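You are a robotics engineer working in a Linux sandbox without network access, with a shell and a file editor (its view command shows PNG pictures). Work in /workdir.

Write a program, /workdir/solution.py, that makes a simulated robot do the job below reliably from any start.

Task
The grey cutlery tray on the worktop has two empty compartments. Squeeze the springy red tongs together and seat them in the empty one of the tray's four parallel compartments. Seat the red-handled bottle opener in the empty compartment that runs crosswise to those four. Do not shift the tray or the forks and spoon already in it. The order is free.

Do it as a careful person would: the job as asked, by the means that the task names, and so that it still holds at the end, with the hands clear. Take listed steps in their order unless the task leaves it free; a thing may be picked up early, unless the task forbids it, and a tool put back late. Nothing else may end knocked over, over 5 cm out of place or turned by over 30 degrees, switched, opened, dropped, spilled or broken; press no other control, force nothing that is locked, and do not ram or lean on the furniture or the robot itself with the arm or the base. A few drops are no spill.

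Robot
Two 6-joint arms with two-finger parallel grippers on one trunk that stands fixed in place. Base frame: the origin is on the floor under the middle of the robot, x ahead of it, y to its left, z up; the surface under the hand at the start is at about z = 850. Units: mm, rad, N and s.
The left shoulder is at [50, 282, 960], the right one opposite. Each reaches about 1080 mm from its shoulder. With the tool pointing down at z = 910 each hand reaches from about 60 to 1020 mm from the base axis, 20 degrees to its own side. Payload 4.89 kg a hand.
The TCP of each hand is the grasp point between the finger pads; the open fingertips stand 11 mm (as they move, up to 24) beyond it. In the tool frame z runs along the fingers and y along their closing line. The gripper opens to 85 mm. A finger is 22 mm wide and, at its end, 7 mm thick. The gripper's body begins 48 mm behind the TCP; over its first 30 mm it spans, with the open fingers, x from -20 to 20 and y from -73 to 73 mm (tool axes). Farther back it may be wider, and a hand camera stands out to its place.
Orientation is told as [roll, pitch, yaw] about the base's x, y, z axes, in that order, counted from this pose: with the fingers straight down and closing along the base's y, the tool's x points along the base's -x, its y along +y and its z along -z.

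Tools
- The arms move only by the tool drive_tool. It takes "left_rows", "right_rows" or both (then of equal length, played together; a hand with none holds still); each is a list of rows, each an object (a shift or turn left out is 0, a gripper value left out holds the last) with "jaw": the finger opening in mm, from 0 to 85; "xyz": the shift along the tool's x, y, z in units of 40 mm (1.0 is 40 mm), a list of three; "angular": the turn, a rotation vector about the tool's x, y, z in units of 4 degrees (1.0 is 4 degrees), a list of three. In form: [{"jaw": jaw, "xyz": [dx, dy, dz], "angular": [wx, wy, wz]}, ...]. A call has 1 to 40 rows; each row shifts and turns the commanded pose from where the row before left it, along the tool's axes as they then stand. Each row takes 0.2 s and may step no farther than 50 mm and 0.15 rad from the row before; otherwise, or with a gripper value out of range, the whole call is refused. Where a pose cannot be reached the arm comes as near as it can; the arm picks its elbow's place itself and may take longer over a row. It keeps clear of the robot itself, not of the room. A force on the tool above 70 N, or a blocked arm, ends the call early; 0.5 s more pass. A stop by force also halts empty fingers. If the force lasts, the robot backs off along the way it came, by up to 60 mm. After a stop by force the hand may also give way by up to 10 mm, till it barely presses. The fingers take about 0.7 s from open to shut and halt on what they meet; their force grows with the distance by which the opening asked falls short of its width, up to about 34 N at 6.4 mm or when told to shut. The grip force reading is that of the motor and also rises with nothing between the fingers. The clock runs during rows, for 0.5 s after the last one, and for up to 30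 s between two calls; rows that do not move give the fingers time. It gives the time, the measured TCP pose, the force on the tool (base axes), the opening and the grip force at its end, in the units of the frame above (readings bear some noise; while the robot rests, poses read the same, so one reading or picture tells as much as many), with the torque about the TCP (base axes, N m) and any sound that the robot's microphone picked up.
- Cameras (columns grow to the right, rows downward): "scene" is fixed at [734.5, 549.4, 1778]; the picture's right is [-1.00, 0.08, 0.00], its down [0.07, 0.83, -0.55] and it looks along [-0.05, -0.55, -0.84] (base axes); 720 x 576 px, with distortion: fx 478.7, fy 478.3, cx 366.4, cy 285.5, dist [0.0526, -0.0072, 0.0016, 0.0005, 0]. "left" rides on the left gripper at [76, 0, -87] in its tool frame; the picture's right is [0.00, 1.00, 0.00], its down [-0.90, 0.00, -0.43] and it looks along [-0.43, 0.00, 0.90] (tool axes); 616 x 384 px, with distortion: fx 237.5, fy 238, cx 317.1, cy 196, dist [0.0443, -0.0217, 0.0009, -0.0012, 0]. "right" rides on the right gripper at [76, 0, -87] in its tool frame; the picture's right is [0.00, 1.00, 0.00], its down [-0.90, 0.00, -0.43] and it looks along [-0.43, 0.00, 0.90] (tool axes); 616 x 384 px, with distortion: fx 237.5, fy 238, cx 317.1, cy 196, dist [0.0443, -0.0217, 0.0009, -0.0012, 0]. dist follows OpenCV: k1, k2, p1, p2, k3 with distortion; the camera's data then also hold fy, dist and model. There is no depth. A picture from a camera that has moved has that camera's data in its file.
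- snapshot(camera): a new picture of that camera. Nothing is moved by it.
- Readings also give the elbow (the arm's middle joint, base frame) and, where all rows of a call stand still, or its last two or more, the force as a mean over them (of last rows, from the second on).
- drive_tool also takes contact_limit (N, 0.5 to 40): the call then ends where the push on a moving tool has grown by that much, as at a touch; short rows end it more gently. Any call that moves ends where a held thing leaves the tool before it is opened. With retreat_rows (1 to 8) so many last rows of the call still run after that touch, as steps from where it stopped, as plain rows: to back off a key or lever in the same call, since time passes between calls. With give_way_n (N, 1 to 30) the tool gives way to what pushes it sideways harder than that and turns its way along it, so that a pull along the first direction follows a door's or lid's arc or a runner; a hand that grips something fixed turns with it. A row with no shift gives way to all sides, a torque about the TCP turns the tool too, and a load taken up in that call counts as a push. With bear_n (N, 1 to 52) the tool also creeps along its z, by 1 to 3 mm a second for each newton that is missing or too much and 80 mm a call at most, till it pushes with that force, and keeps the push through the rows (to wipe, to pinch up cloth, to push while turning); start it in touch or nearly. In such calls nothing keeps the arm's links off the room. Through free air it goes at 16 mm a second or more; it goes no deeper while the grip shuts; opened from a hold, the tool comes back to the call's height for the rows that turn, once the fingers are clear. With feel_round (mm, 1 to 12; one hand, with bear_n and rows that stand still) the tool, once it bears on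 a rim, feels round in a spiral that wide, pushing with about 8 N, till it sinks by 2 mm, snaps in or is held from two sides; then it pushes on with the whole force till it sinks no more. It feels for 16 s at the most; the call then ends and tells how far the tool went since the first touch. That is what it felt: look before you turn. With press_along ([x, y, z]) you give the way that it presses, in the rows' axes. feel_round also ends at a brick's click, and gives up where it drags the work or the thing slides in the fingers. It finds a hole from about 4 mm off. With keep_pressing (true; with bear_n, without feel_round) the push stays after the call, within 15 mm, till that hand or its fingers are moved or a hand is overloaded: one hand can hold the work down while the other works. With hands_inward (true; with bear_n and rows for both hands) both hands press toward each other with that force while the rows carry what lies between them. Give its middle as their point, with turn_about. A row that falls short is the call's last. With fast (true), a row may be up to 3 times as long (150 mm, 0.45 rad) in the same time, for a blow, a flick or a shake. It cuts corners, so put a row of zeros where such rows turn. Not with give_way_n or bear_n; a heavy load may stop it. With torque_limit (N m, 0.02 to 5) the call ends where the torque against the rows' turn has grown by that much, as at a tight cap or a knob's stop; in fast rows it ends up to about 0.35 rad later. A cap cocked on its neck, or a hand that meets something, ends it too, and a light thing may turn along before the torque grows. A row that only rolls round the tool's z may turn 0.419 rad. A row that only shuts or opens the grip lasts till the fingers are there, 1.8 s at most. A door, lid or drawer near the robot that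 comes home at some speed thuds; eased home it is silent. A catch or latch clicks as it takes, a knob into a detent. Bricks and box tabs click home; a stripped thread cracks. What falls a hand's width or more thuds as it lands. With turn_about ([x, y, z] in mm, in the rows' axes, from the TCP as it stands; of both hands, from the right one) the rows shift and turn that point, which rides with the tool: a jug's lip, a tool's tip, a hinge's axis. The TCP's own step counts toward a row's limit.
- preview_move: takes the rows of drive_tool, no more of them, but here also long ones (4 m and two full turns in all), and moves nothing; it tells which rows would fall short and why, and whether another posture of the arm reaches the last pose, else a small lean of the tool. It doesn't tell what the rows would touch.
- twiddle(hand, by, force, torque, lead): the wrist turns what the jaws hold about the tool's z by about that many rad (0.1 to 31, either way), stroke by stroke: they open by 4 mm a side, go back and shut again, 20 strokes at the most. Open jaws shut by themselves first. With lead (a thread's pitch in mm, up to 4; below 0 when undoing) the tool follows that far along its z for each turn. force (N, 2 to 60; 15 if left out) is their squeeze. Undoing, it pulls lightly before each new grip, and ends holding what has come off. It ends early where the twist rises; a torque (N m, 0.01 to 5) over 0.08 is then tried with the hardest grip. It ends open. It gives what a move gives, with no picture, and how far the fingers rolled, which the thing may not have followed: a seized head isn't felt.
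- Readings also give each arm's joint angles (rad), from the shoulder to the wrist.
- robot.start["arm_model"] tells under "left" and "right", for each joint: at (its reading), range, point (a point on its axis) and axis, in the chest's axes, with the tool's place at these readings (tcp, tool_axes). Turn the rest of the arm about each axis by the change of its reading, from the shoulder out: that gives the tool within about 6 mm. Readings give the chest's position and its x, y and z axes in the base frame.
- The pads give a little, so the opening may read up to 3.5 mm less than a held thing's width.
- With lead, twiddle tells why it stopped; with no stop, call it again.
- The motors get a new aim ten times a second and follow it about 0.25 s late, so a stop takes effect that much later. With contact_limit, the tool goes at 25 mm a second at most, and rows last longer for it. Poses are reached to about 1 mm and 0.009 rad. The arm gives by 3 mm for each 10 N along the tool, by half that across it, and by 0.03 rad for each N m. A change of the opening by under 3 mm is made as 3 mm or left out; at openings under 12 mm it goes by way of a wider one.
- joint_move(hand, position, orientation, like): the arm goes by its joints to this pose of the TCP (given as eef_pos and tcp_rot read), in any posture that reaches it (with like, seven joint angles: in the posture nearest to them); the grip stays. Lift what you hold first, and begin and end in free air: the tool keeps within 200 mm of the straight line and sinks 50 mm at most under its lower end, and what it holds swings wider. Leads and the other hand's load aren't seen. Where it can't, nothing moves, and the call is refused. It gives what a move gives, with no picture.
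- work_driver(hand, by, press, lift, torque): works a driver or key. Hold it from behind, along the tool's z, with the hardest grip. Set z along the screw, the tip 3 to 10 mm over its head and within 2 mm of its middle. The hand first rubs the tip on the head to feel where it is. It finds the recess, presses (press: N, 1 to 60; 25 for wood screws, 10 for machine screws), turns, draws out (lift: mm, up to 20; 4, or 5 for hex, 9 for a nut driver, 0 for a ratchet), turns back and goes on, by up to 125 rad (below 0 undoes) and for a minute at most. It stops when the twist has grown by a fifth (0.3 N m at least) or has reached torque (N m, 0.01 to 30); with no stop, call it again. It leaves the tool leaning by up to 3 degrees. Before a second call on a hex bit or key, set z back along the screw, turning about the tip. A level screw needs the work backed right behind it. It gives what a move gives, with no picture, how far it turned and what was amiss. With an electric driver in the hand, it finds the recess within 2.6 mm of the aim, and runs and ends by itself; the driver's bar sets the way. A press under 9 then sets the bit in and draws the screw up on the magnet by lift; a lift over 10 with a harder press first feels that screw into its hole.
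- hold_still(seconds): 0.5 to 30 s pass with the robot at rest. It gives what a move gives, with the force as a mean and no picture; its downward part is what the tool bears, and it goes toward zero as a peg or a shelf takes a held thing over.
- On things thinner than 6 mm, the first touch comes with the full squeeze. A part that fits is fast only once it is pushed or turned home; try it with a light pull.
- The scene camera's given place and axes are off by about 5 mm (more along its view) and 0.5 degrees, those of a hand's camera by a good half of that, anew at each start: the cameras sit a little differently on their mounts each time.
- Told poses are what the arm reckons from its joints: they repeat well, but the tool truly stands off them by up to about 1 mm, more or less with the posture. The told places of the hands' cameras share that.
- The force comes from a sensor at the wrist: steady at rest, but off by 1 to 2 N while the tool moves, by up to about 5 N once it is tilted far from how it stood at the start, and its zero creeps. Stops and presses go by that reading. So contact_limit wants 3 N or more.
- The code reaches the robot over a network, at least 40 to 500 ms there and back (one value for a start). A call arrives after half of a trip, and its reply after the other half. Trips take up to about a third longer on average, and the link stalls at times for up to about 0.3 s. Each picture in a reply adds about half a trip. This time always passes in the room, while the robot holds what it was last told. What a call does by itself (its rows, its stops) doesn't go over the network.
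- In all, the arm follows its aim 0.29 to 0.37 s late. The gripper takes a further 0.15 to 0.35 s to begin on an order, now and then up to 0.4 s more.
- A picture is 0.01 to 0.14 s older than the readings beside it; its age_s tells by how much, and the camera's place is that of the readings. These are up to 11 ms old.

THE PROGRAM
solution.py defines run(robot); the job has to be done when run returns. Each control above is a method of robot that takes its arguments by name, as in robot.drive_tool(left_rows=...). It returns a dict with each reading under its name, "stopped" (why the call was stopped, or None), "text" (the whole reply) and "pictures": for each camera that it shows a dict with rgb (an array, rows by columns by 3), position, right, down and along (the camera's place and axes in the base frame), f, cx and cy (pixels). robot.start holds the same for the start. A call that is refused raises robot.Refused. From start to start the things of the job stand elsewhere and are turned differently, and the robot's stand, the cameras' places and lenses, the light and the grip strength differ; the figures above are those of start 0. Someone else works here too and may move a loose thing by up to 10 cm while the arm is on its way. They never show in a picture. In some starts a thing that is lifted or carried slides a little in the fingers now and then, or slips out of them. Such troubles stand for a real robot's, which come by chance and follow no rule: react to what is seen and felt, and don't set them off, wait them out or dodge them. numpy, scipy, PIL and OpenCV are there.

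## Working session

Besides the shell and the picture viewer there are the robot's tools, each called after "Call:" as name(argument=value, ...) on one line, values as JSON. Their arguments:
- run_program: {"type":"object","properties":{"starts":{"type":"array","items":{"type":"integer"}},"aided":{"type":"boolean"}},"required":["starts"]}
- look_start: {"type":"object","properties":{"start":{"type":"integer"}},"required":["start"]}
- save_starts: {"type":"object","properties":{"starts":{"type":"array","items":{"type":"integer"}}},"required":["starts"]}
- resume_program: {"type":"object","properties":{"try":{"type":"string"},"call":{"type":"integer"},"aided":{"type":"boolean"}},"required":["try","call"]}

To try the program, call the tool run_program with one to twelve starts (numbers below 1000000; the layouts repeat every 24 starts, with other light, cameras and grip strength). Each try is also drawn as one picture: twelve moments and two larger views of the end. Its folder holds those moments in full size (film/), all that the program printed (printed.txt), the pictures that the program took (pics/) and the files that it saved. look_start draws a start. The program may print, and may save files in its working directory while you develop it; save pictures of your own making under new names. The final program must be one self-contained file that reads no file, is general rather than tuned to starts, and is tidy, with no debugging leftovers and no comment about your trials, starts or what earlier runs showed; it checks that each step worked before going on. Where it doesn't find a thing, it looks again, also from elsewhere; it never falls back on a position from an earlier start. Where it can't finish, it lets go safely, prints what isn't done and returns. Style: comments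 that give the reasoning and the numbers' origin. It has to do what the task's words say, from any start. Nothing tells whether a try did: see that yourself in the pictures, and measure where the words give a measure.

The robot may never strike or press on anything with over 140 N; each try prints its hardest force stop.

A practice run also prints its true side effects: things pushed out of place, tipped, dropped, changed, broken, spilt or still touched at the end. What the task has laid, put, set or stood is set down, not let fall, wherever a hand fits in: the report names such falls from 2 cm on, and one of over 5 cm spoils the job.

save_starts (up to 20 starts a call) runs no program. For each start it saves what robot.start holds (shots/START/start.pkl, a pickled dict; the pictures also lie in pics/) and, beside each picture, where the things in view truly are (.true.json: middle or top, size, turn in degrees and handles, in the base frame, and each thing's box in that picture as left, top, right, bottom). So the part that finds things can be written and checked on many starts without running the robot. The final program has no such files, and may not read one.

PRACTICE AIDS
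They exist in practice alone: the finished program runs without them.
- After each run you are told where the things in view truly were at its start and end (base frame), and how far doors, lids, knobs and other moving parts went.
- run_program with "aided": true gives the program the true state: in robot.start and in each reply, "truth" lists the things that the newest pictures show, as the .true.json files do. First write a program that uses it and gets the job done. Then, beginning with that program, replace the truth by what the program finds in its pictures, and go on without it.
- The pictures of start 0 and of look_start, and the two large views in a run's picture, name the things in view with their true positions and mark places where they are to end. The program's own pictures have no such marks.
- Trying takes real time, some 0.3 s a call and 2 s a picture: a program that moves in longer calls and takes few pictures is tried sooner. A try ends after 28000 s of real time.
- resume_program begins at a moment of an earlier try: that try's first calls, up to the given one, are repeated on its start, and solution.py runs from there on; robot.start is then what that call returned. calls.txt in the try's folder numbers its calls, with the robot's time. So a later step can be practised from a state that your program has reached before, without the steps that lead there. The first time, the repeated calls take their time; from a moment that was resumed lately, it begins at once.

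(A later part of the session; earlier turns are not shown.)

```bash
cd /workdir/dev; sed -n 760,1324p final.py
```

```text
                        turn("z", np.clip(roll, -self.ROLL, self.ROLL) - roll) @ tool.axes)
        return tool

    def brought_to(self, tool, x, y, z):
        """This pose at another place, with the last joint rolled just as far."""
        roll = self.posture(tool)[1]
        tool = replace(tool, at=np.array([x, y, z]))
        for _ in range(3):
            tool = replace(tool, axes=turn("z", wrap(roll - self.posture(tool)[1])) @ tool.axes)
        return tool

    def _path(self, start, goal, step):
        # The hand turns the way that doesn't lead through the last joint's stop.
        roll = self.posture(goal)[1] - self.posture(start)[1]
        twist = roll + wrap(goal.yaw - start.yaw - roll)
        lean = Rotation.from_matrix((turn("z", twist) @ start.axes).T @ goal.axes).as_rotvec()
        count = int(max(np.linalg.norm(goal.at - start.at) / step,
                        (abs(twist) + np.linalg.norm(lean)) / min(step / 100, 0.12))) + 1
        return [self.nearest(Pose(start.at + t * (goal.at - start.at),
                                  turn("z", t * twist) @ start.axes).moved(spin=t * lean))
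                for t in np.arange(1, count + 1) / count]

    def _drive(self, rows, **options):
        try:
            reply = self.robot.drive_tool(**{f"{self.side}_rows": rows}, **options)
        except self.robot.Refused as refusal:
            raise Trouble(f"the {self.side} arm refused a move: {refusal}") from refusal
        self._read(reply)
        return reply["stopped"]

    def feel(self, *goals, step, limit=None):
        """Go straight from goal to goal, step mm a row; tell why it stopped early, if it did."""
        path = [self.aim]
        for goal in goals:
            path += self._path(path[-1], self.nearest(goal), step)
        steps = [a.relate(b) for a, b in zip(path, path[1:])]
        rows = [{"xyz": (s.at / 40).tolist(),
                 "angular": (Rotation.from_matrix(s.axes).as_rotvec(degrees=True) / 4).tolist()}
                for s in steps] + [self.STILL] * 2      # time to settle for a picture
        options = {"contact_limit": limit} if limit else {}
        stopped = None
        while rows and not stopped:
            stopped, rows = self._drive(rows[:40], **options), rows[40:]
            self.aim = self.tool
        miss = path[-1].relate(self.tool)
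        off, askew = np.linalg.norm(miss.at), Rotation.from_matrix(miss.axes).magnitude()
        if not stopped and off > 15:
            stopped = "it fell short"
        # A stop leaves the commanded pose a little off the measured one. That shows in free
        # air as more than the arm's own 1 mm and 0.009 rad, and the reading is then taken.
        if not stopped and (limit or off < 2 and askew < 0.009):
            self.aim = path[-1]
        return stopped

    def move(self, *goals, step=36):
        """Go through free air."""
        stopped = self.feel(*goals, step=step)
        if stopped:
            raise Trouble(f"the {self.side} arm was stopped: {stopped}")

    def rise(self, height):
        if self.aim.at[2] < height - 1:
            self.move(self.aim.raised(height - self.aim.at[2]))

    def set_jaw(self, opening):
        if opening != self.jaw:
            self.jaw = opening
            self._drive([{"jaw": float(opening)}] + [self.STILL] * 3)

    @property
    def holding(self):
        """Told to shut, yet held apart; the thinnest thing held, an arm of the tongs, is 3."""
        return self.jaw == 0 and self.opening > 1

    def view(self, picture):
        return View(picture, self.mount, self.tool, self.opening)

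    def look(self):
        return self.view(self.robot.snapshot(camera=self.side)["pictures"][self.side])


def pointing_down(x, y, z, camera_side):
    """Tool pose with the fingers straight down and the camera toward that heading."""
    return level(x, y, z, camera_side).moved(spin=(np.pi, 0, 0))


# ---------------------------------------------------------------- grips and seats

class Grip:
    """A way to take a thing: the pads meet it at x = along.

    With aside (1 or -1) they take only that arm of the tongs. Pitch leans the hand away
    from its camera, roll leans it across the thing, and air is left beside either pad.
    """

    def __init__(self, shape, along, aside, camera_side, pitch, roll, air):
        self.along, self.aside = along, aside
        # The tongs go into the tray only from a grip in which the camera sees as far as their
        # paddles, and so how they are held. From any other they are first laid down anew.
        self.fit_for_tray = shape is Opener or (along, aside, camera_side, pitch) == (shape.waist, 0, 0, 0.3)
        # Costs only rank the choices: at the waist, upright and well open is best.
        self.cost = (abs(along - shape.waist) / 40 + abs(aside) + camera_side / 50 + abs(pitch)
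                     + 2 * abs(roll) + 10 / air)
        # A pad is 22 wide. An arm of the tongs is 3 thick and runs out at 0.113 rad.
        spread = 0.0 if aside else shape.held_spread
        self.width = 3.0 if aside else 2 * shape.half_width(along, spread)
        self.opening = round(2 * air + (3.0 if aside else 2 * float(shape.half_width(along + 11))))
        across = aside * (shape.half_width(along) - 1.5)
        upright = pointing_down(along, across, 0, camera_side + 0.113 * aside).moved(spin=(0, pitch, 0))
        # Shut fingertips stand 24 beyond the TCP. They end just past the thing's axis,
        # which keeps them off the worktop and their thick roots above the tray's walls.
        back = (0, 0, -shape.rest_height / 2 - 10.6 - 10 * abs(roll))
        self.tool = replace(upright, axes=turn("x", roll) @ upright.axes).moved(back)
        # The tongs line up with the pads as these shut, and the opener's handle is round.
        self.held = upright.moved(back).relate(level(0, 0, 0, 0, spread))


class EdgeGrip(Grip):
    """For tongs that lie on their side: the one-arm grip, swung round onto that arm's edges."""

    def __init__(self, along, aside, camera_side, pitch, air):
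        super().__init__(Tongs, along, aside, camera_side, pitch, 0, air)
        axis = level(along, aside * (Tongs.half_width(along) - 1.5), 0, 0.113 * aside)
        # The sleeve is 14 wide. The fingers go 6 deeper, as its height is not seen well.
        self.width, self.opening = 14.0, self.opening + 11
        upright = axis.relate(self.tool.moved((0, 0, 6)))
        # Laid down with the hand leaning by 0.7 rad, well past their balance, they settle flat.
        self.tool, laying = (axis.moved(spin=(-aside * angle, 0, 0)).carry(upright) for angle in (np.pi / 2, 0.7))
        self.held = laying.relate(level(0, 0, 0, 0))


def grips(shape):
    if shape is Opener:
        spots, pitches = product((0, -15, -30, 10), (0,)), (0, 0.15, 0.3)
    else:
        # From the waist outward there is room for a finger between the arms.
        spots, pitches = [*product(range(-51, 52, 17), (0,)), *product((0, 25, 50), (1, -1))], (0, 0.3)
    # With the lesser air, the fingers fit between the tray's walls.
    ways = product(spots, (0, np.pi), pitches, (0, 0.15, -0.15, 0.3, -0.3), (7, 3.5))
    found = [Grip(shape, shape.waist + shift, aside, *way) for (shift, aside), *way in ways]
    if shape is Tongs:
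        ways = product((0, 25, 50), (1, -1), (0, np.pi), pitches, (7, 3.5))
        found += [EdgeGrip(shape.waist + shift, *way) for shift, *way in ways]
    return found


def seats(shape, lane):
    """(cost, pose on the way in, seated pose) in the tray's frame."""
    height = FLOOR + shape.rest_height
    if shape is Opener:
        # Off the middle, or with the hand leaning, an arm may reach where else it can't.
        # At 54 it is 11 from the end wall, which a slide in the fingers may use up.
        poses = [((x / 70) ** 2 + 5 * abs(roll), level(x, CROSS_MIDDLE, height, yaw).moved(spin=(roll, 0, 0)))
                 for yaw, x, roll in product((0, np.pi), (0, 25, -25, 42, -42, 54, -54), (0, 0.08, -0.08))]
        return [(cost, pose, pose) for cost, pose in poses]
    # The tongs are 272 long and the compartment 274. Slanted by 8 degrees they are
    # 3 shorter, and still 7 clear of the walls.
    middles = [level(lane_middle(lane), np.mean(LANE_ENDS), height, yaw, shape.seated_spread)
               for yaw in (np.pi / 2, -np.pi / 2)]
    return [(0.0, *(middle.moved(spin=(0, 0, angle)).moved((-shape.middle, 0, 0)) for angle in (slant, 0)))
            for middle in middles for slant in np.radians((8, -8))]


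def tool_for(place, held):
    """Where the tool is when what it holds lies at this place."""
    return place.carry(held.relate(level(0, 0, 0, 0)))


@dataclass(frozen=True)
class Hold:
    """How a thing lies in the fingers."""
    held: Pose                                 # in the tool's frame, once a floor has levelled it
    tip: float                                 # the angle by which it is seen to hang till then
    sag: float                                 # how far an end may hang down


@dataclass(frozen=True)
class Plan:
    arm: Arm
    grip: Grip
    heights: tuple                             # of the hand, to the aisle and along it, before sag
    entry: Pose = None                         # without these the thing is only moved
    seat: Pose = None


# ---------------------------------------------------------------- the job

LOOKOUT = TABLE + 270              # the camera sees the whole tray; the fingers clear the toaster
CARRY = TABLE + 170                # what is held hangs 40 above the glass and the mugs
OVER_RIM = RIM - FLOOR + 10        # above its seat, where a thing is still clear of the tray
PARK = (480, 470)                  # to the arm's own side, out of the other's way
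ATTEMPTS = 10


class Job:
    def __init__(self, robot):
        self.arms = [Arm(robot, side) for side in ("right", "left")]
        self.arm = self.arms[0]                # the one at work
        pictures = robot.start["pictures"]
        self.first_views = [arm.view(pictures[arm.side]) for arm in self.arms] + [View(pictures["scene"])]
        self.tray = search_tray(self.first_views)[0]
        self.lane = None                       # the empty parallel compartment
        self.aisle = None                      # the x along which things are carried
        self.surveyed = set()                  # arms whose camera is corrected on the tray
        self.last_seen = {}
        self.home = {}                         # where a thing first lay, and what stands around
        self.dropped = set()                   # things that have just slipped out
        self.failed = []                       # tool poses from which nothing was taken
        # Tongs that have tipped by 15 degrees scrape 9 along the tray's floor as it levels
        # them. Tipped farther they would drag the tray, so they are taken anew.
        self.most_tip = 0.26

    # ---- looking

    def park(self, arm):
        place = pointing_down(PARK[0], arm.sign * PARK[1], LOOKOUT, np.pi)
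        if np.linalg.norm(arm.aim.at - place.at) > 5:
            arm.rise(LOOKOUT - 40)
            arm.move(place)

    def use(self, arm):
        """Give this arm the room, and see that its camera is corrected."""
        for other in self.arms:
            if other is not arm:
                self.park(other)
        self.arm = arm
        if arm not in self.surveyed:
            self.survey()

    def orbit(self, place):
        """Three views of a place, the camera swinging round it on the wrist."""
        arm = self.arm
        arm.rise(LOOKOUT - 40)
        arm.set_jaw(85)
        centre = pointing_down(min(place[0], 850), place[1], LOOKOUT, 0)       # short of the wall's things
        centre = Pose(centre.at, turn("z", -arm.posture(centre)[1]) @ centre.axes)
        views = []
        for swing in np.array([1.5, 0, -1.5]) * np.copysign(1, arm.posture(arm.aim)[1]):
            arm.move(Pose(centre.at, turn("z", swing) @ centre.axes))
            views.append(arm.look())
        return views

    def survey(self):
        """Find the tray and its empty compartment, and correct the camera on it."""
        for place in (self.tray.at, (600, 0), (600, 250), (600, -250)):
            views = self.orbit(place)
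            tray, share = find_tray(views)
            if share > 0.2 and np.linalg.norm(tray.at[:2] - place[:2]) > 60:
                views = self.orbit(tray.at)
                tray, share = find_tray(views)
            # Bare plastic gives about 0.01, cutlery 0.1 or more.
            clutter = np.nan_to_num(lane_clutter(views, tray), nan=1)
            if share > 0.6 and (self.lane is not None or clutter.min() < 0.06):
                self.tray = tray
                self.lane = int(clutter.argmin()) if self.lane is None else self.lane
                # 170 from the edge, what slips out stays on the worktop, and the tongs can be
                # turned without meeting the toaster and the kettle, which stand 400 back.
                self.aisle = np.clip(front_edge(views, tray) + 170, tray.at[0] - 150, tray.at[0] + 30)
                self.surveyed.add(self.arm)
                return
        raise NotFound("no tray with an empty compartment is to be seen")

    def follow_tray(self, views):
        """Correct the tray's pose, if these views show it; tell whether they do."""
        tray, share = fit_tray(views, self.tray)
        if share > 0.5:
            self.tray = tray
        return share > 0.5

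    def likely_places(self, shape):
        if shape in self.last_seen:
            yield self.last_seen[shape].outer((shape.waist, 0, 0))
        pose, score = max((search_shape(view, shape, TABLE + shape.rest_height) for view in self.first_views),
                          key=lambda find: find[1])
        if score > 0.3:
            yield pose.outer((shape.waist, 0, 0))
        for aside in (0, -300, 300, -550, 550):                # along the worktop, views overlapping
            yield self.tray.at + (-100, aside, 0)

    def inspect(self, shape, place):
        def effort(arm):
            return arm.posture(pointing_down(*place[:2], LOOKOUT, 0))[0] - 120 * (arm is self.arm)

        self.use(min(self.arms, key=effort))
        views = self.orbit(place)
        return views, *sight(views, shape, self.last_seen.get(shape))

    def find(self, shape):
        """The thing's pose, and views that have it in their middle."""
        for place in self.likely_places(shape):
            views, pose, share = self.inspect(shape, place)
            if share > 0.4:
                waist = pose.outer((shape.waist, 0, 0))
                if share < 0.6 or np.linalg.norm(waist[:2] - place[:2]) > 45:
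                    views, pose, share = self.inspect(shape, waist)
            if share > 0.6:
                self.last_seen[shape] = pose
                return pose, views
        raise NotFound(f"no {shape.name} to be seen on the worktop")

    def is_seated(self, shape, pose):
        ends = np.array(shape.ends)
        widths = shape.half_width(ends, pose.spread)
        corners = np.vstack([np.c_[ends, side * widths, 0 * ends] for side in (-1, 1)])
        x, y, z = self.tray.inner(pose.outer(corners)).T
        if shape is Tongs:
            across, along, length = x - lane_middle(self.lane), y - np.mean(LANE_ENDS), np.ptp(LANE_ENDS)
        else:
            across, along, length = y - CROSS_MIDDLE, x, CROSS_LENGTH
        # The slack is for the pictures; an end that rests on a wall lies about 40 higher.
        return (np.abs(across).max() < LANE_PITCH / 2 + 10 and np.abs(along).max() < length / 2 + 10
                and z.max() < FLOOR + shape.rest_height + 22)

    # ---- choosing

    def best_seat(self, arm, shape, held, roll):
        """Cost, entry and seat for a thing held so, the last joint being rolled so now; or None."""
        options = []
        for cost, entry, seat in seats(shape, self.lane):
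            stretches, rolls, _ = zip(*(arm.posture(tool_for(self.tray.carry(pose), held).raised(OVER_RIM))
                                        for pose in (entry, seat)))
            # From entry to seat the last joint must not have to go round through its stop.
            rolls_fit = np.abs(rolls).max() < arm.ROLL - 0.03 and np.ptp(rolls) < 1
            if rolls_fit and max(stretches) < arm.STRETCH - 3:
                strain = max(max(stretches) - 760, 0) / 300 + abs(rolls[0] - roll) / 30
                options.append((cost + strain, entry, seat))
        return min(options, key=lambda option: option[0], default=None)

    def best_return(self, arm, shape, grip):
        """Cost and pose for laying a thing where it first lay, either way round."""
        (home, relief), options = self.home[shape], []
        for place in (home, home.moved((2 * shape.middle, 0, 0), (0, 0, np.pi))):
            tool = tool_for(place, grip.held)
            reached = arm.nearest(tool)
            miss = np.linalg.norm(reached.at - tool.at) + 100 * abs(wrap(reached.yaw - tool.yaw))
            options.append((miss / 10 + max(10 - relief.room(reached, grip.opening), 0) / 3, place))
        return min(options, key=lambda option: option[0])

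    def plan(self, shape, pose, views):
        """The best arm, grip and seat for a thing that lies so, or None."""
        flat = level(*pose.at[:2], TABLE + shape.rest_height, pose.yaw)
        relief = Relief(views, shape, flat, self.tray)
        home, _ = self.home.setdefault(shape, (flat, relief))
        at_home = np.linalg.norm(home.at - pose.at) < 15 and not pose.on_side
        heights = (CARRY, CARRY)
        if shape is Opener:
            # No higher than need be, as it bounces over if it falls far. The TCP is 27 above
            # its underside. The tongs swing wider than the relief is seen, so they go high.
            corner = (self.aisle, pose.at[1])
            near, onward = (relief.top(corner, end, reach=110) for end in (pose.at, self.tray.at))
            heights = (max(near, pose.at[2] - shape.rest_height) + 27, onward + 27)
        # Squeezed while a wall of the tray stands between their arms, the tongs would take it along.
        x, y, z = pose.inner(self.tray.outer(tray_walls())).T
        between = (x > shape.waist) & (x < shape.ends[1] - 5) & (np.abs(y) < shape.half_width(x) - 12)
        astride = shape is Tongs and (z[between] > -shape.rest_height - 5).any()
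        options = []
        for grip in grips(shape):
            tool = pose.carry(grip.tool)
            if astride and not grip.aside or tool.axes[2, 2] > -0.75:      # leaning over 40 degrees
                continue
            # 10 of room cover what the pictures may be off by. What failed is not tried again soon.
            cost = grip.cost + max(10 - relief.room(tool, grip.opening), 0) ** 2 / 12
            cost += sum(8 * np.exp(-np.linalg.norm(tool.outer((0, 0, -60)) - other.outer((0, 0, -60))) / 15)
                        for other in self.failed)
            for arm in self.arms:
                stretch, roll, _ = arm.posture(tool.raised(40))
                if stretch > arm.STRETCH:
                    continue
                strain = 3 * max(abs(roll) - arm.ROLL, 0) + max(-arm.sign * tool.at[1], 0) / 400
                seating = grip.fit_for_tray and self.best_seat(arm, shape, grip.held, roll)
                if seating:
                    options.append((cost + strain + seating[0], Plan(arm, grip, heights, *seating[1:])))
                elif not at_home:              # a second grip will be needed
                    detour = 5 + self.best_return(arm, shape, grip)[0]
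                    options.append((cost + strain + detour, Plan(arm, grip, heights)))
        return min(options, key=lambda option: option[0], default=(0, None))[1]

    # ---- handling

    def confirm(self, shape, pose):
        """The thing's pose from near by; someone may have moved it meanwhile."""
        level_play = (5, 0, 5, 0, 0.05, 0, 0) if pose.on_side else (5, 5, 0, 0, 0, 0.05, 0)
        seen, share = fit_shape([self.arm.look()], shape, pose, level_play)
        ends = box(shape.ends, (0,), (0,))
        if share < 0.5 or np.abs(seen.outer(ends) - pose.outer(ends)).max() > 10:
            raise Trouble(f"the {shape.name} no longer lay where seen")
        return seen

    def pick(self, shape, pose, grip):
        arm = self.arm
        tool = pose.carry(grip.tool)
        ready = tool.moved((0, 0, -100))       # the fingertips are still above the glass and the mugs
        arm.set_jaw(grip.opening)
        arm.move(ready.raised(LOOKOUT - 30 - ready.at[2]), ready)
        try:
            pose = self.confirm(shape, pose)
            tool = pose.carry(grip.tool)
            # Higher up, the arm may be short of reach; the last 45, a wall's height, are straight.
            arm.feel(*(tool.moved((0, 0, -back)) for back in (90, 45, 0)), step=4, limit=5)
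            if np.linalg.norm(arm.tool.at - tool.at) > 5:
                raise Trouble(f"something was in the way to the {shape.name}")
            self.confirm(shape, pose)
            arm.set_jaw(0)
            # Any wider, and something else is pinched too: a wall of the tray, say.
            if not arm.holding or arm.opening > grip.width + 5:
                raise Trouble(f"the fingers did not shut on the {shape.name}")
        except Trouble:
            self.failed.append(tool)
            arm.set_jaw(grip.opening)
            arm.move(ready, step=10)
            raise

    def check_hold(self, shape, grip, for_tray):
        """See that the thing is still held, and well enough if it is bound for the tray."""
        if not self.arm.holding:
            raise Trouble(f"the {shape.name} slipped out")
        # Unseen, the opener may hang by 30 degrees, the tongs till their hinge meets the gripper.
        unseen = Hold(grip.held, 0.0, 40.0 if shape is Opener else 130.0)
        if shape is Opener or grip.aside:
            return unseen
        slide, tip, share = fit_held_tongs(self.arm.look(), self.arm.tool.carry(grip.held), grip.along)
        if for_tray and share < 0.7:
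            raise Trouble("could not see how the tongs lay in the fingers")
        if for_tray and abs(tip) > self.most_tip:
            self.most_tip += 0.15              # if they keep tipping, more is put up with
            raise Trouble("the tongs tipped in the fingers")
        sag = max((end - grip.along) * np.sin(tip) for end in shape.ends)
        return unseen if share < 0.7 else Hold(grip.held.moved((slide, 0, 0)), tip, sag)

    def carry(self, shape, grip, place, heights=(CARRY, CARRY), for_tray=False):
        """Bring the thing above a place: to the aisle, round, and along the aisle."""
        arm = self.arm
        goal = tool_for(place, grip.held)
        front, aside = self.aisle, arm.aim.at[1]
        arm.rise(heights[0])
        height = heights[0] + self.check_hold(shape, grip, for_tray).sag
        arm.move(arm.aim.raised(height - arm.aim.at[2]), arm.brought_to(arm.aim, front, aside, height),
                 arm.brought_to(goal, front, aside, height))
        height = heights[1] + self.check_hold(shape, grip, for_tray).sag
        arm.move(arm.brought_to(goal, front, aside, height), arm.brought_to(goal, front, goal.at[1], height),
                 goal.raised(height - goal.at[2]))

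    def lower_into_tray(self, shape, plan):
        """Feel the way down to the compartment's floor; tell how the thing is held."""
        arm = self.arm

        def aim(entry):
            hold = self.check_hold(shape, plan.grip, for_tray=True)
            down = tool_for(entry, hold.held)
            # The opener's sag is the worst case. The tongs' is as seen, and may yet grow.
            return hold.held, down, down.raised(RIM - FLOOR + hold.sag + 22 * (shape is Tongs))

        for shift in (0, 2, -2, 4):
            entry = self.tray.carry(plan.entry).moved((shift, 0, 0))
            arm.move(aim(entry)[2], step=20)
            held, down, over = aim(entry)
            # The floor levels a sagging thing against the pads' friction, with 3 to 7 N.
            arm.feel(over, down.raised(OVER_RIM), down.raised(-4), step=2.5, limit=9)
            # Caught on a wall with either end, it stops the hand higher than a sag explains.
            if arm.holding and arm.tool.at[2] < down.at[2] + 7.5:
                return held
            arm.move(over.raised(18), step=10)
            self.follow_tray([arm.look()])     # the touch may have nudged it
        raise Trouble(f"the {shape.name} kept catching on the tray")

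    def put_in_tray(self, shape, plan):
        arm, springy = self.arm, shape is Tongs
        # With the tongs the hand goes 40 farther first, so that the far rim is in sight.
        beyond = self.tray.carry(plan.entry).moved((40 * springy, 0, 0))
        self.carry(shape, plan.grip, beyond, plan.heights, for_tray=True)
        # Seen from the very posture that sets the thing in, the arm's own error drops out.
        if not self.follow_tray([arm.look()]):
            self.surveyed.clear()
            raise Trouble("the tray was no longer where seen")
        held = self.lower_into_tray(shape, plan)
        seat = self.tray.carry(plan.seat)
        if springy:
            # Straightened 4 off the floor, so as not to drag the tray.
            down, lifted = tool_for(seat, held), arm.aim.raised(arm.tool.at[2] + 4 - arm.aim.at[2])
            arm.move(lifted, down.raised(lifted.at[2] - down.at[2]), step=2.5)
            # Any lower, and the opening fingers' knuckles would wedge on the walls' tops.
            arm.feel(down.raised(2.5), step=1, limit=3)
        # The tongs' arms follow the pads until the walls hold them, and may still rub.
        # Toward the hinge they are narrower, so the fingers leave that way.
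        arm.set_jaw(36 if springy else 29)
        away = replace(arm.aim, at=arm.aim.at - 25 * springy * seat.axes[:, 0]).raised(4)
        arm.move(away, away.raised(50), step=5)
        self.last_seen[shape] = seat

    def lay_down(self, shape, grip):
        """Put what is held back where it first lay, or failing that on what is below."""
        arm = self.arm
        _, place = self.best_return(arm, shape, grip)
        if arm.holding:
            with suppress(Trouble):
                self.carry(shape, grip, place)
        if not arm.holding:
            self.dropped.add(shape)
            return
        # What hangs in the fingers comes down on its end, so that end is brought over its place.
        tip, lever = max(self.check_hold(shape, grip, for_tray=False).tip, 0), shape.ends[1] - grip.along
        ahead, bottom = arm.aim.carry(grip.held).axes[:, 0], tool_for(place, grip.held).at[2]
        over = replace(arm.aim, at=arm.aim.at + 0.9 * lever * (1 - np.cos(tip)) * ahead)
        arm.feel(over, over.raised(bottom - 4 - over.at[2]), step=3, limit=5)
        # Pressed straight on, the end would jam. The hand swings down about it, as if it
        # hung 0.2 steeper, so that it trails.
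        height = arm.tool.at[2] - bottom
        if height > 3 and not isinstance(grip, EdgeGrip):
            if shape is Tongs and not grip.aside:
                arm.set_jaw(20)                # held by their own spring alone, they pivot freely
            steep = max(tip, np.arcsin(min(height / lever, 0.9))) + 0.2
            angles = np.linspace(steep, 0, 8)[1:, None]
            swing = (np.cos(steep) - np.cos(angles)) * ahead + (np.sin(angles) - np.sin(steep)) * UP
            arm.feel(*(replace(arm.aim, at=arm.aim.at + height / np.sin(steep) * way) for way in swing),
                     step=4, limit=9)
        arm.set_jaw(grip.opening)

    def deliver(self, shape, plan):
        """Take what is held to its seat, or else back to the worktop."""
        try:
            if plan.seat:
                self.put_in_tray(shape, plan)
        finally:
            if self.arm.jaw == 0:              # not let go of in the tray
                self.lay_down(shape, plan.grip)
                self.last_seen[shape] = self.arm.tool.carry(plan.grip.held)
                # Out along the fingers, or leaning ones would lift it again.
                self.arm.move(self.arm.aim.moved((0, 0, -40)), step=5)

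    def seat(self, shape):
        """Work on a thing until it is seen seated; tell whether it is."""
        for attempts_left in range(ATTEMPTS, -1, -1):
            try:
                pose, views = self.find(shape)
                self.follow_tray(views)
                seated = self.is_seated(shape, pose)
                if seated and shape not in self.dropped or not attempts_left:
                    return seated
                # What has fallen into its place gets one try at being taken again and set down.
                self.dropped.discard(shape)
                if seated:
                    pose = pose.raised(max(FLOOR + shape.rest_height - pose.at[2], 0))
                plan = self.plan(shape, pose, views)
                if plan is None:
                    return seated
                self.use(plan.arm)
                self.pick(shape, pose, plan.grip)
                self.deliver(shape, plan)
            except NotFound as trouble:
                print(f"Giving up: {trouble}.")
                break
            except Trouble as trouble:
                print(f"Looking again: {trouble}.")
        return False


def run(robot):
    job = Job(robot)
    # The tongs are looked at once more at the end, as the opener's turn may have upset them.
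    seated = {shape.name: job.seat(shape) for shape in (Tongs, Opener, Tongs)}
    for arm in job.arms:
        with suppress(Trouble):
            job.park(arm)
    for name, done in seated.items():
        print(f"{name}: {'seated' if done else 'NOT seated'}")
```

```bash
cd /workdir/dev; cat p9_dev.py | sed -n 1,200p | grep -n "confirm" -A8; ls ../runs/050_start174/pics | wc -l; ls ../runs/050_start174/pics | grep png | tr '\n' ' '; cat mont.py; sed -n 95,135p ../runs/050_start174/calls.txt
```

```text
83:after(Job, "confirm", lambda r, j, sh, p: note("confirm", p.relate(r).at[:2], np.degrees(p.relate(r).yaw)))
84-after(Job, "is_seated", lambda r, j, sh, p: r and note("seated", j.tray.relate(p)))
85-after(Job, "plan", lambda r, j, sh, p, v: r and note("plan", r.arm.side, r.grip.along, r.grip.aside, r.grip.tool, r.grip.opening, "lift", r.heights, "room", Relief(v, sh, p, j.tray).room(p.carry(r.grip.tool), r.grip.opening), r.seat))
86-after(Job, "lower_into_tray", lambda r, j, sh, pl: note("lowered", "dz", j.arm.tool.at[2] - tool_for(j.tray.carry(pl.entry), r).at[2], j.tray.at[:2], np.degrees(j.tray.yaw), tray=P(j.tray)))
87-for _n in ("pick", "lay_down", "put_in_tray", "check_hold"):
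88-    after(Job, _n, lambda r, *a, _n=_n, **k: _n == "lay_down" and note(_n))
89-after(Arm, "set_jaw", lambda r, a, o: o < 37 and note("jaw", o, a.opening, float(rd(a, "gripper_force")), rd(a, "contact_force")))
90-after(Arm, "feel", lambda r, a, *g, step, limit=None: r and note("stop", limit, a.tool.at, r[:40], rd(a, "contact_force")))
91-
110
131_right.png 133_right.png 135_right.png 138_right.png 140_right.png 142_right.png 146_right.png 151_right.png 154_right.png 156_right.png 159_right.png 162_right.png 167_right.png 169_right.png 172_right.png 176_right.png 179_right.png 184_right.png 186_right.png 188_right.png 192_right.png 194_right.png 200_right.png 202_right.png 204_right.png 207_right.png 210_right.png 215_right.png 217_right.png 219_right.png 223_right.png 225_right.png 230_right.png 233_right.png 235_right.png 238_right.png 240_right.png 246_right.png 248_right.png 250_right.png 253_right.png 256_right.png 261_right.png 263_right.png 265_right.png 269_right.png 271_right.png 276_right.png 278_right.png 280_right.png 285_right.png 287_right.png 292_right.png 294_right.png 297_right.png import pickle,sys,cv2,numpy as np
def load(s): return pickle.load(open(f'/workdir/shots/{s}/start.pkl','rb'))
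if __name__=='__main__':
    cam=sys.argv[1]; out=sys.argv[2]; ss=[int(a) for a in sys.argv[3:]]
    ims=[]
    for s in ss:
        im=load(s)['pictures'][cam]['rgb'][:,:,::-1].copy()
        cv2.putText(im,str(s),(5,25),0,0.9,(0,0,255),2)
        ims.append(im)
    n=2 if len(ims)<=4 else 3
    while len(ims)%n: ims.append(ims[0]*0)
    cv2.imwrite(out,np.vstack([np.hstack(ims[i:i+n]) for i in range(0,len(ims),n)]))
95 280.7 s drive_tool
96 282.5 s drive_tool
97 285.3 s drive_tool
98 287.0 s drive_tool
99 291.1 s drive_tool
100 291.4 s snapshot
101 295.7 s drive_tool
102 296.1 s snapshot
103 300.3 s drive_tool
104 300.7 s snapshot
105 304.5 s drive_tool
106 304.9 s snapshot
107 309.1 s drive_tool
108 309.4 s snapshot
109 313.6 s drive_tool
110 314.0 s snapshot
111 325.6 s drive_tool
112 331.2 s drive_tool
113 331.6 s snapshot
114 333.4 s drive_tool
115 335.2 s drive_tool
116 337.8 s drive_tool
117 342.0 s drive_tool
118 342.4 s snapshot
119 346.6 s drive_tool
120 347.0 s snapshot
121 351.2 s drive_tool
122 351.6 s snapshot
123 359.0 s drive_tool
124 363.4 s drive_tool
125 363.7 s snapshot
126 370.8 s drive_tool
127 371.1 s snapshot
128 374.8 s drive_tool
129 376.6 s drive_tool
130 379.4 s drive_tool
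131 383.3 s drive_tool
132 383.7 s snapshot
133 387.9 s drive_tool
134 388.3 s snapshot
135 392.5 s drive_tool
```

```bash
cd /workdir/runs/050_start174/pics; python3 -c "
import cv2,numpy as np
ims=[cv2.imread(f'{n}_right.png') for n in (133,135,138,140,142,154)]
cv2.imwrite('/workdir/dev/m0.png',np.vstack([np.hstack(ims[i:i+2]) for i in (0,2,4)]))"
```

```text
(no output)
```

View /workdir/dev/m0.png

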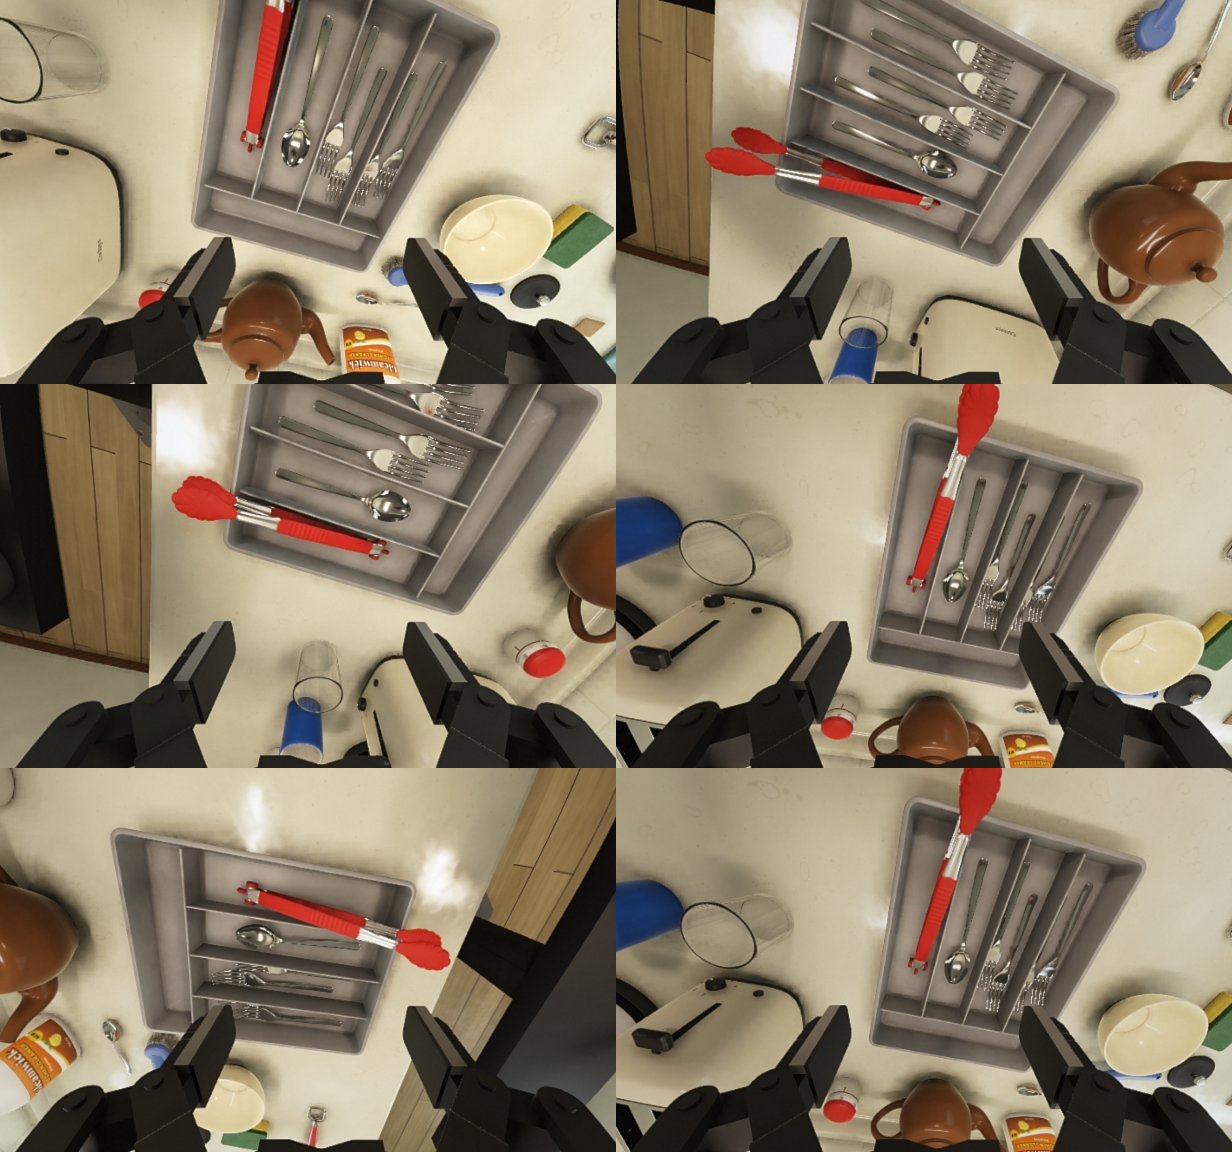

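```bash
cd /workdir/runs/050_start174/pics; python3 -c "
import cv2,numpy as np
ims=[cv2.imread(f'{n}_right.png') for n in (146,151,162,167,176,179)]
cv2.imwrite('/workdir/dev/m0.png',np.vstack([np.hstack(ims[i:i+2]) for i in (0,2,4)]))"; cat /workdir/dev/t40.py
```

```text
from t14 import *
ims=[]
for a in sys.argv[1:]:
    run,n0=a.split(':')
    for n,views,sh,pose,tray,T in sights(run):
        if n>=int(n0) and sh is L.Tongs:
            t=time.time();p,s=L.sight(views,sh,None)
            print(run,n,L.fmt((p,s)),f"{time.time()-t:.1f}s",T.get('tongs',{}).get('tilt'))
            if s>.6 and len(ims)<3: ims+=[draw(L,v,sh,p,1)[:330,108:508] for v in views]
cv2.imwrite('m0.png',np.hstack(ims[:3]))
```

View /workdir/dev/m0.png

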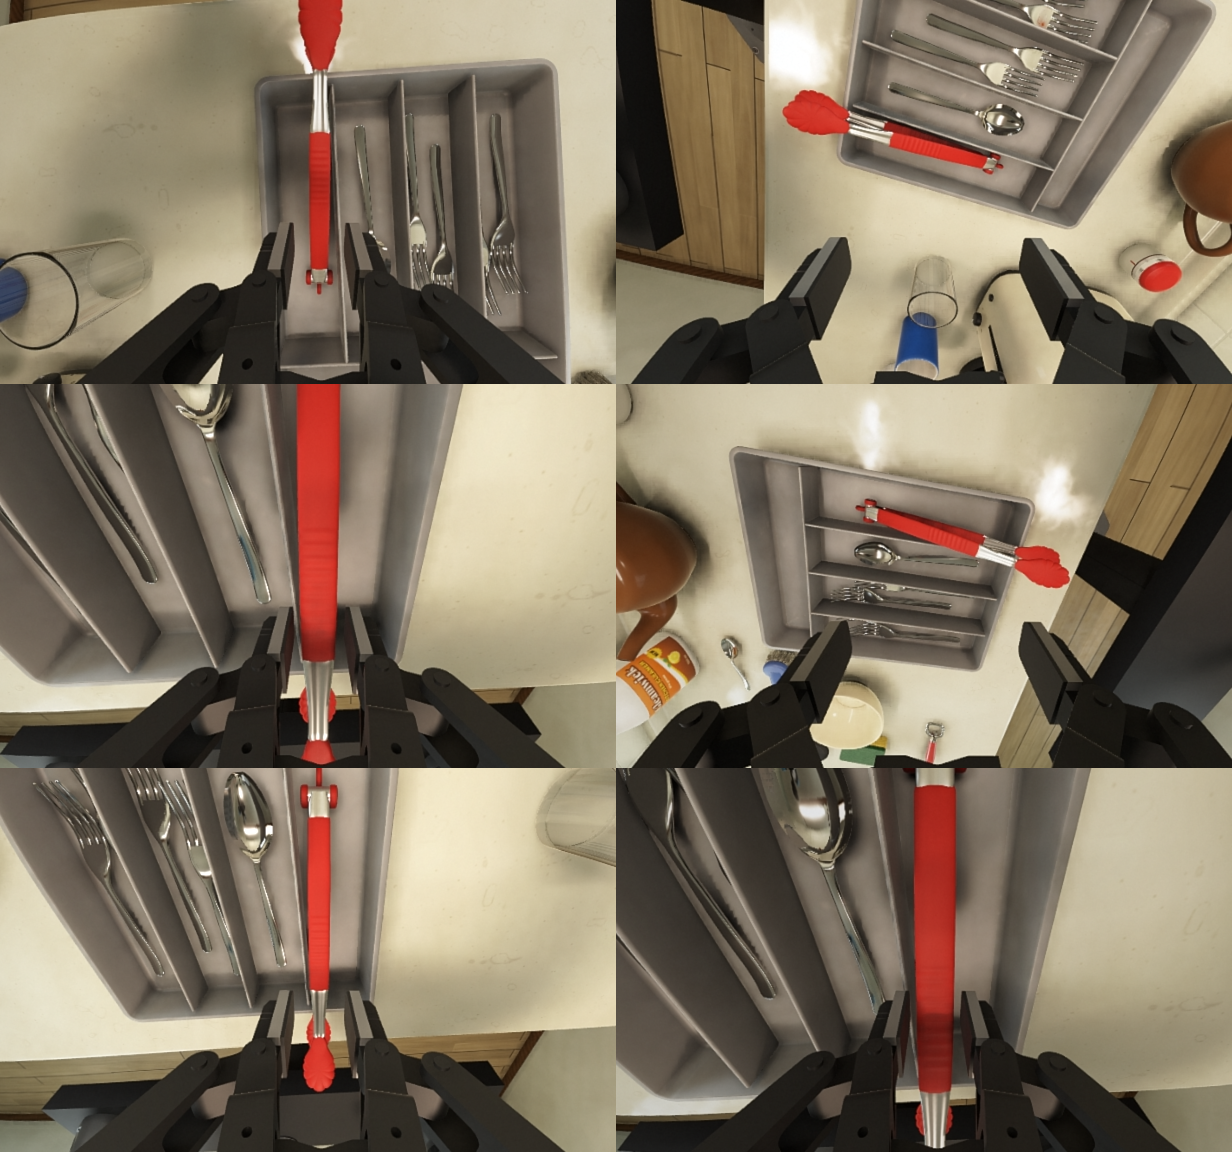

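```bash
cd /workdir/dev; cat t14.py | head -70; sed -n 1,60p p9_dev.py; sed -n 385,452p final.py
```

```text
from common import *
import sys,glob,lib as L
def sights(run):
    log=pickle.load(open(f'/workdir/runs/{run}/log.pkl','rb'))
    pics=sorted(glob.glob(f'/workdir/runs/{run}/pics/*.png'))[3:]
    snaps=[e[1] for e in log if e[0]=='call' and e[2]=='snapshot'];tray=None
    for e in log:
        if e[0]=='note' and 'tray' in e[3]:tray=L.Pose(*e[3]['tray'])
        if e[0]=='note' and e[2]=='sight':
            k=snaps.index(e[1]);n=e[3]
            yield e[1],[picview(L,p,85,n['mount']) for p in pics[k-2:k+1]],(L.Tongs if n['shape']=='tongs' else L.Opener),n['pose'] and L.Pose(*n['pose']),tray,n['truth']
def relief_image(views,sh,pose,tray):
    r=L.Relief(views,sh,pose,tray);im=np.zeros((384,616,3),np.uint8)
    p=r.points[np.argsort(r.points[:,2])];q=pose.inner(p)
    col=cv2.applyColorMap(np.clip((p[:,2]-850)*2.1,0,255).astype(np.uint8)[:,None],cv2.COLORMAP_JET)[:,0]
    for (x,y,_),c in zip(q,col):cv2.circle(im,(int(308-y),int(192-x+sh.middle)),1,c.tolist(),-1)
    for part in sh.parts(pose.spread):cv2.polylines(im,[cv2.convexHull(np.c_[308-part[:,1],192-part[:,0]+sh.middle].astype(np.int32))],True,(255,255,255))
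    return im
if __name__=='__main__':
    ims=[]
    for a in sys.argv[1:]:
        run,ns=a.split(':');ns=[int(x) for x in ns.split(',')]
        for n,views,sh,pose,tray,T in sights(run):
            if n in ns: ims+=[draw(L,v,sh,pose,1) for v in views[::2]]+[relief_image(views,sh,pose,tray)]
    cv2.imwrite('m0.png',tile(ims,3))


# ---- development only
import pickle
LOG, TRUTH = [], {"n": 0, "t": 0}
_run = run


class Spy:
    def __init__(s, robot):
        s.r, s.start, s.t, s.n, s.Refused = robot, robot.start, 0, 0, robot.Refused
        s.take(robot.start)

    def take(s, d):
        for t in d.get("truth", []) or []:
            if "centre" in t:
                TRUTH[t["name"]] = t
        s.t = d.get("t", s.t)
        TRUTH["t"], TRUTH["n"] = s.t, s.n
        if "left_eef_pos" in d:
            TRUTH["d"] = {x: y for x, y in d.items() if x != "pictures"}

    def __getattr__(s, k):
        def call(**a):
            d = getattr(s.r, k)(**a)
            s.n += 1
            s.take(d)
            LOG.append(("call", s.n, k, {x: y for x, y in d.items() if x != "pictures"}))
            return d
        return call


def fmt(v):
    if isinstance(v, Pose):
        return fmt(v.at) + fmt(np.degrees(Rotation.from_matrix(v.axes).as_euler("xyz"))) + (f"s{v.spread:.3f}" if v.spread else "")
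    if isinstance(v, np.ndarray):
        return "[" + " ".join(f"{x:.1f}" if abs(v).max() > .5 or not v.any() else f"{x:.3f}" for x in v) + "]"
    if isinstance(v, (tuple, list)):
        return " ".join(fmt(x) for x in v)
    return f"{v:.2f}" if isinstance(v, (float, np.floating)) else str(v)[:70]


def tr(shape):
    t = TRUTH.get(shape.name)
    return f"T{t['centre']} {t['yaw']} {t.get('tilt')}" if t else ""


def note(tag, *a, **k):
    LOG.append(("note", TRUTH["n"], tag, dict(k, truth=dict(TRUTH))))
    open("notes.txt", "a").write(f"{TRUTH['n']} t{TRUTH['t']:.0f} {tag} {fmt(a)}\n")


def after(owner, name, show):
    old = owner[name] if isinstance(owner, dict) else getattr(owner, name)

    def new(*a, **k):
        try:
            r = old(*a, **k)
        except Trouble as e:
            if not getattr(e, "told", 0):


# ---------------------------------------------------------------- the two red things

def rings(stations):
    """Points of a body of revolution about x, from (x, radius) pairs."""
    angles = np.linspace(0, 2 * np.pi, 12, endpoint=False)
    return np.array([(x, r * np.cos(a), r * np.sin(a)) for x, r in stations for a in angles])


class Tongs:
    """Frame: origin on the hinge at half height, x toward the tips, z along the hinge.
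    Spread is how far each arm is turned from where the spring holds it.
    The measures are the tongs' own, taken from close pictures."""
    name = "tongs"
    rest_height = 15.0                         # the hinge pin is 30 long
    ends, middle = (-10.0, 262.0), 126.0
    # Where they are best held. Their balance lies farther out, but here the seated tongs
    # are 33 wide, and a compartment's walls let the fingers open to no more than 38.
    waist = 98.0
    held_spread, seated_spread = -0.131, -0.033    # tips together; tips on a compartment's walls
    anchors = ((90, 18), (90, -18), (40, 0))   # red for sure, so a search can start there
    SLEEVE, PADDLE = (18.2, 159.5), (206.1, 260.0)     # the red stretches of an arm

    @classmethod
    def half_width(cls, x, spread=0.0):
        """From the middle to an arm's outer face; the arms are 3 thick."""
        return np.interp(x, cls.SLEEVE + cls.PADDLE, (9.9, 25.9, 30.3, 35.6)) + spread * x

    @classmethod
    def on_arms(cls, xs, spread, aside=0.0):
        ys = cls.half_width(xs, spread) - 1.5 + aside
        return np.vstack([np.c_[xs, side * ys, 0 * xs] for side in (1, -1)])

    @classmethod
    def parts(cls, spread):
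        """Convex pieces that are red: two sleeves, two paddles, the cap on the hinge."""
        sleeve = [(x, 7) for x in cls.SLEEVE]
        paddle = list(zip((206.1, 222, 238, 249, 257, 260), (3, 10, 13, 12, 7, 2)))
        arm = [np.vstack([box((x,), cls.half_width(x) - np.array([0, 3]), (-h, h)) for x, h in stations])
               @ turn("z", spread).T for stations in (sleeve, paddle)]
        cap = rings([(12, 7.5), (14.5, 7.5)])[:, ::-1]
        return arm + [part * (1, -1, 1) for part in arm] + [cap]

    @classmethod
    def template(cls, spread):
        """Points that are red, and points beside them that are not."""
        red = np.r_[np.arange(22, 158, 7), np.arange(212, 256, 5)]
        steel = np.r_[np.arange(172, 200, 4), 270, 276]
        outside, between = cls.on_arms(red, spread, 13), cls.on_arms(red[red > 70], spread, -13)
        return cls.on_arms(red, spread), np.vstack([outside, between, cls.on_arms(steel, spread)])


class UpperArm:
    """What shows from above of tongs that lie on their side, one arm over the other."""
    anchors = ((90, 0), (235, 0))

    @staticmethod
    def template(spread):
        red, steel = np.r_[22:158:7, 212:256:5], np.r_[172:200:4, 270, 276]
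        return box(red, (-3, 3), (0,)), np.vstack([box(red, (-24, 24), (0,)), box(steel, (-3, 3), (0,))])


class Opener:
    """Frame: origin in its middle, x toward the steel loop, z across the loop's plane.
    The measures are the opener's own, taken from close pictures."""
    name = "bottle opener"
    rest_height = 11.5
```

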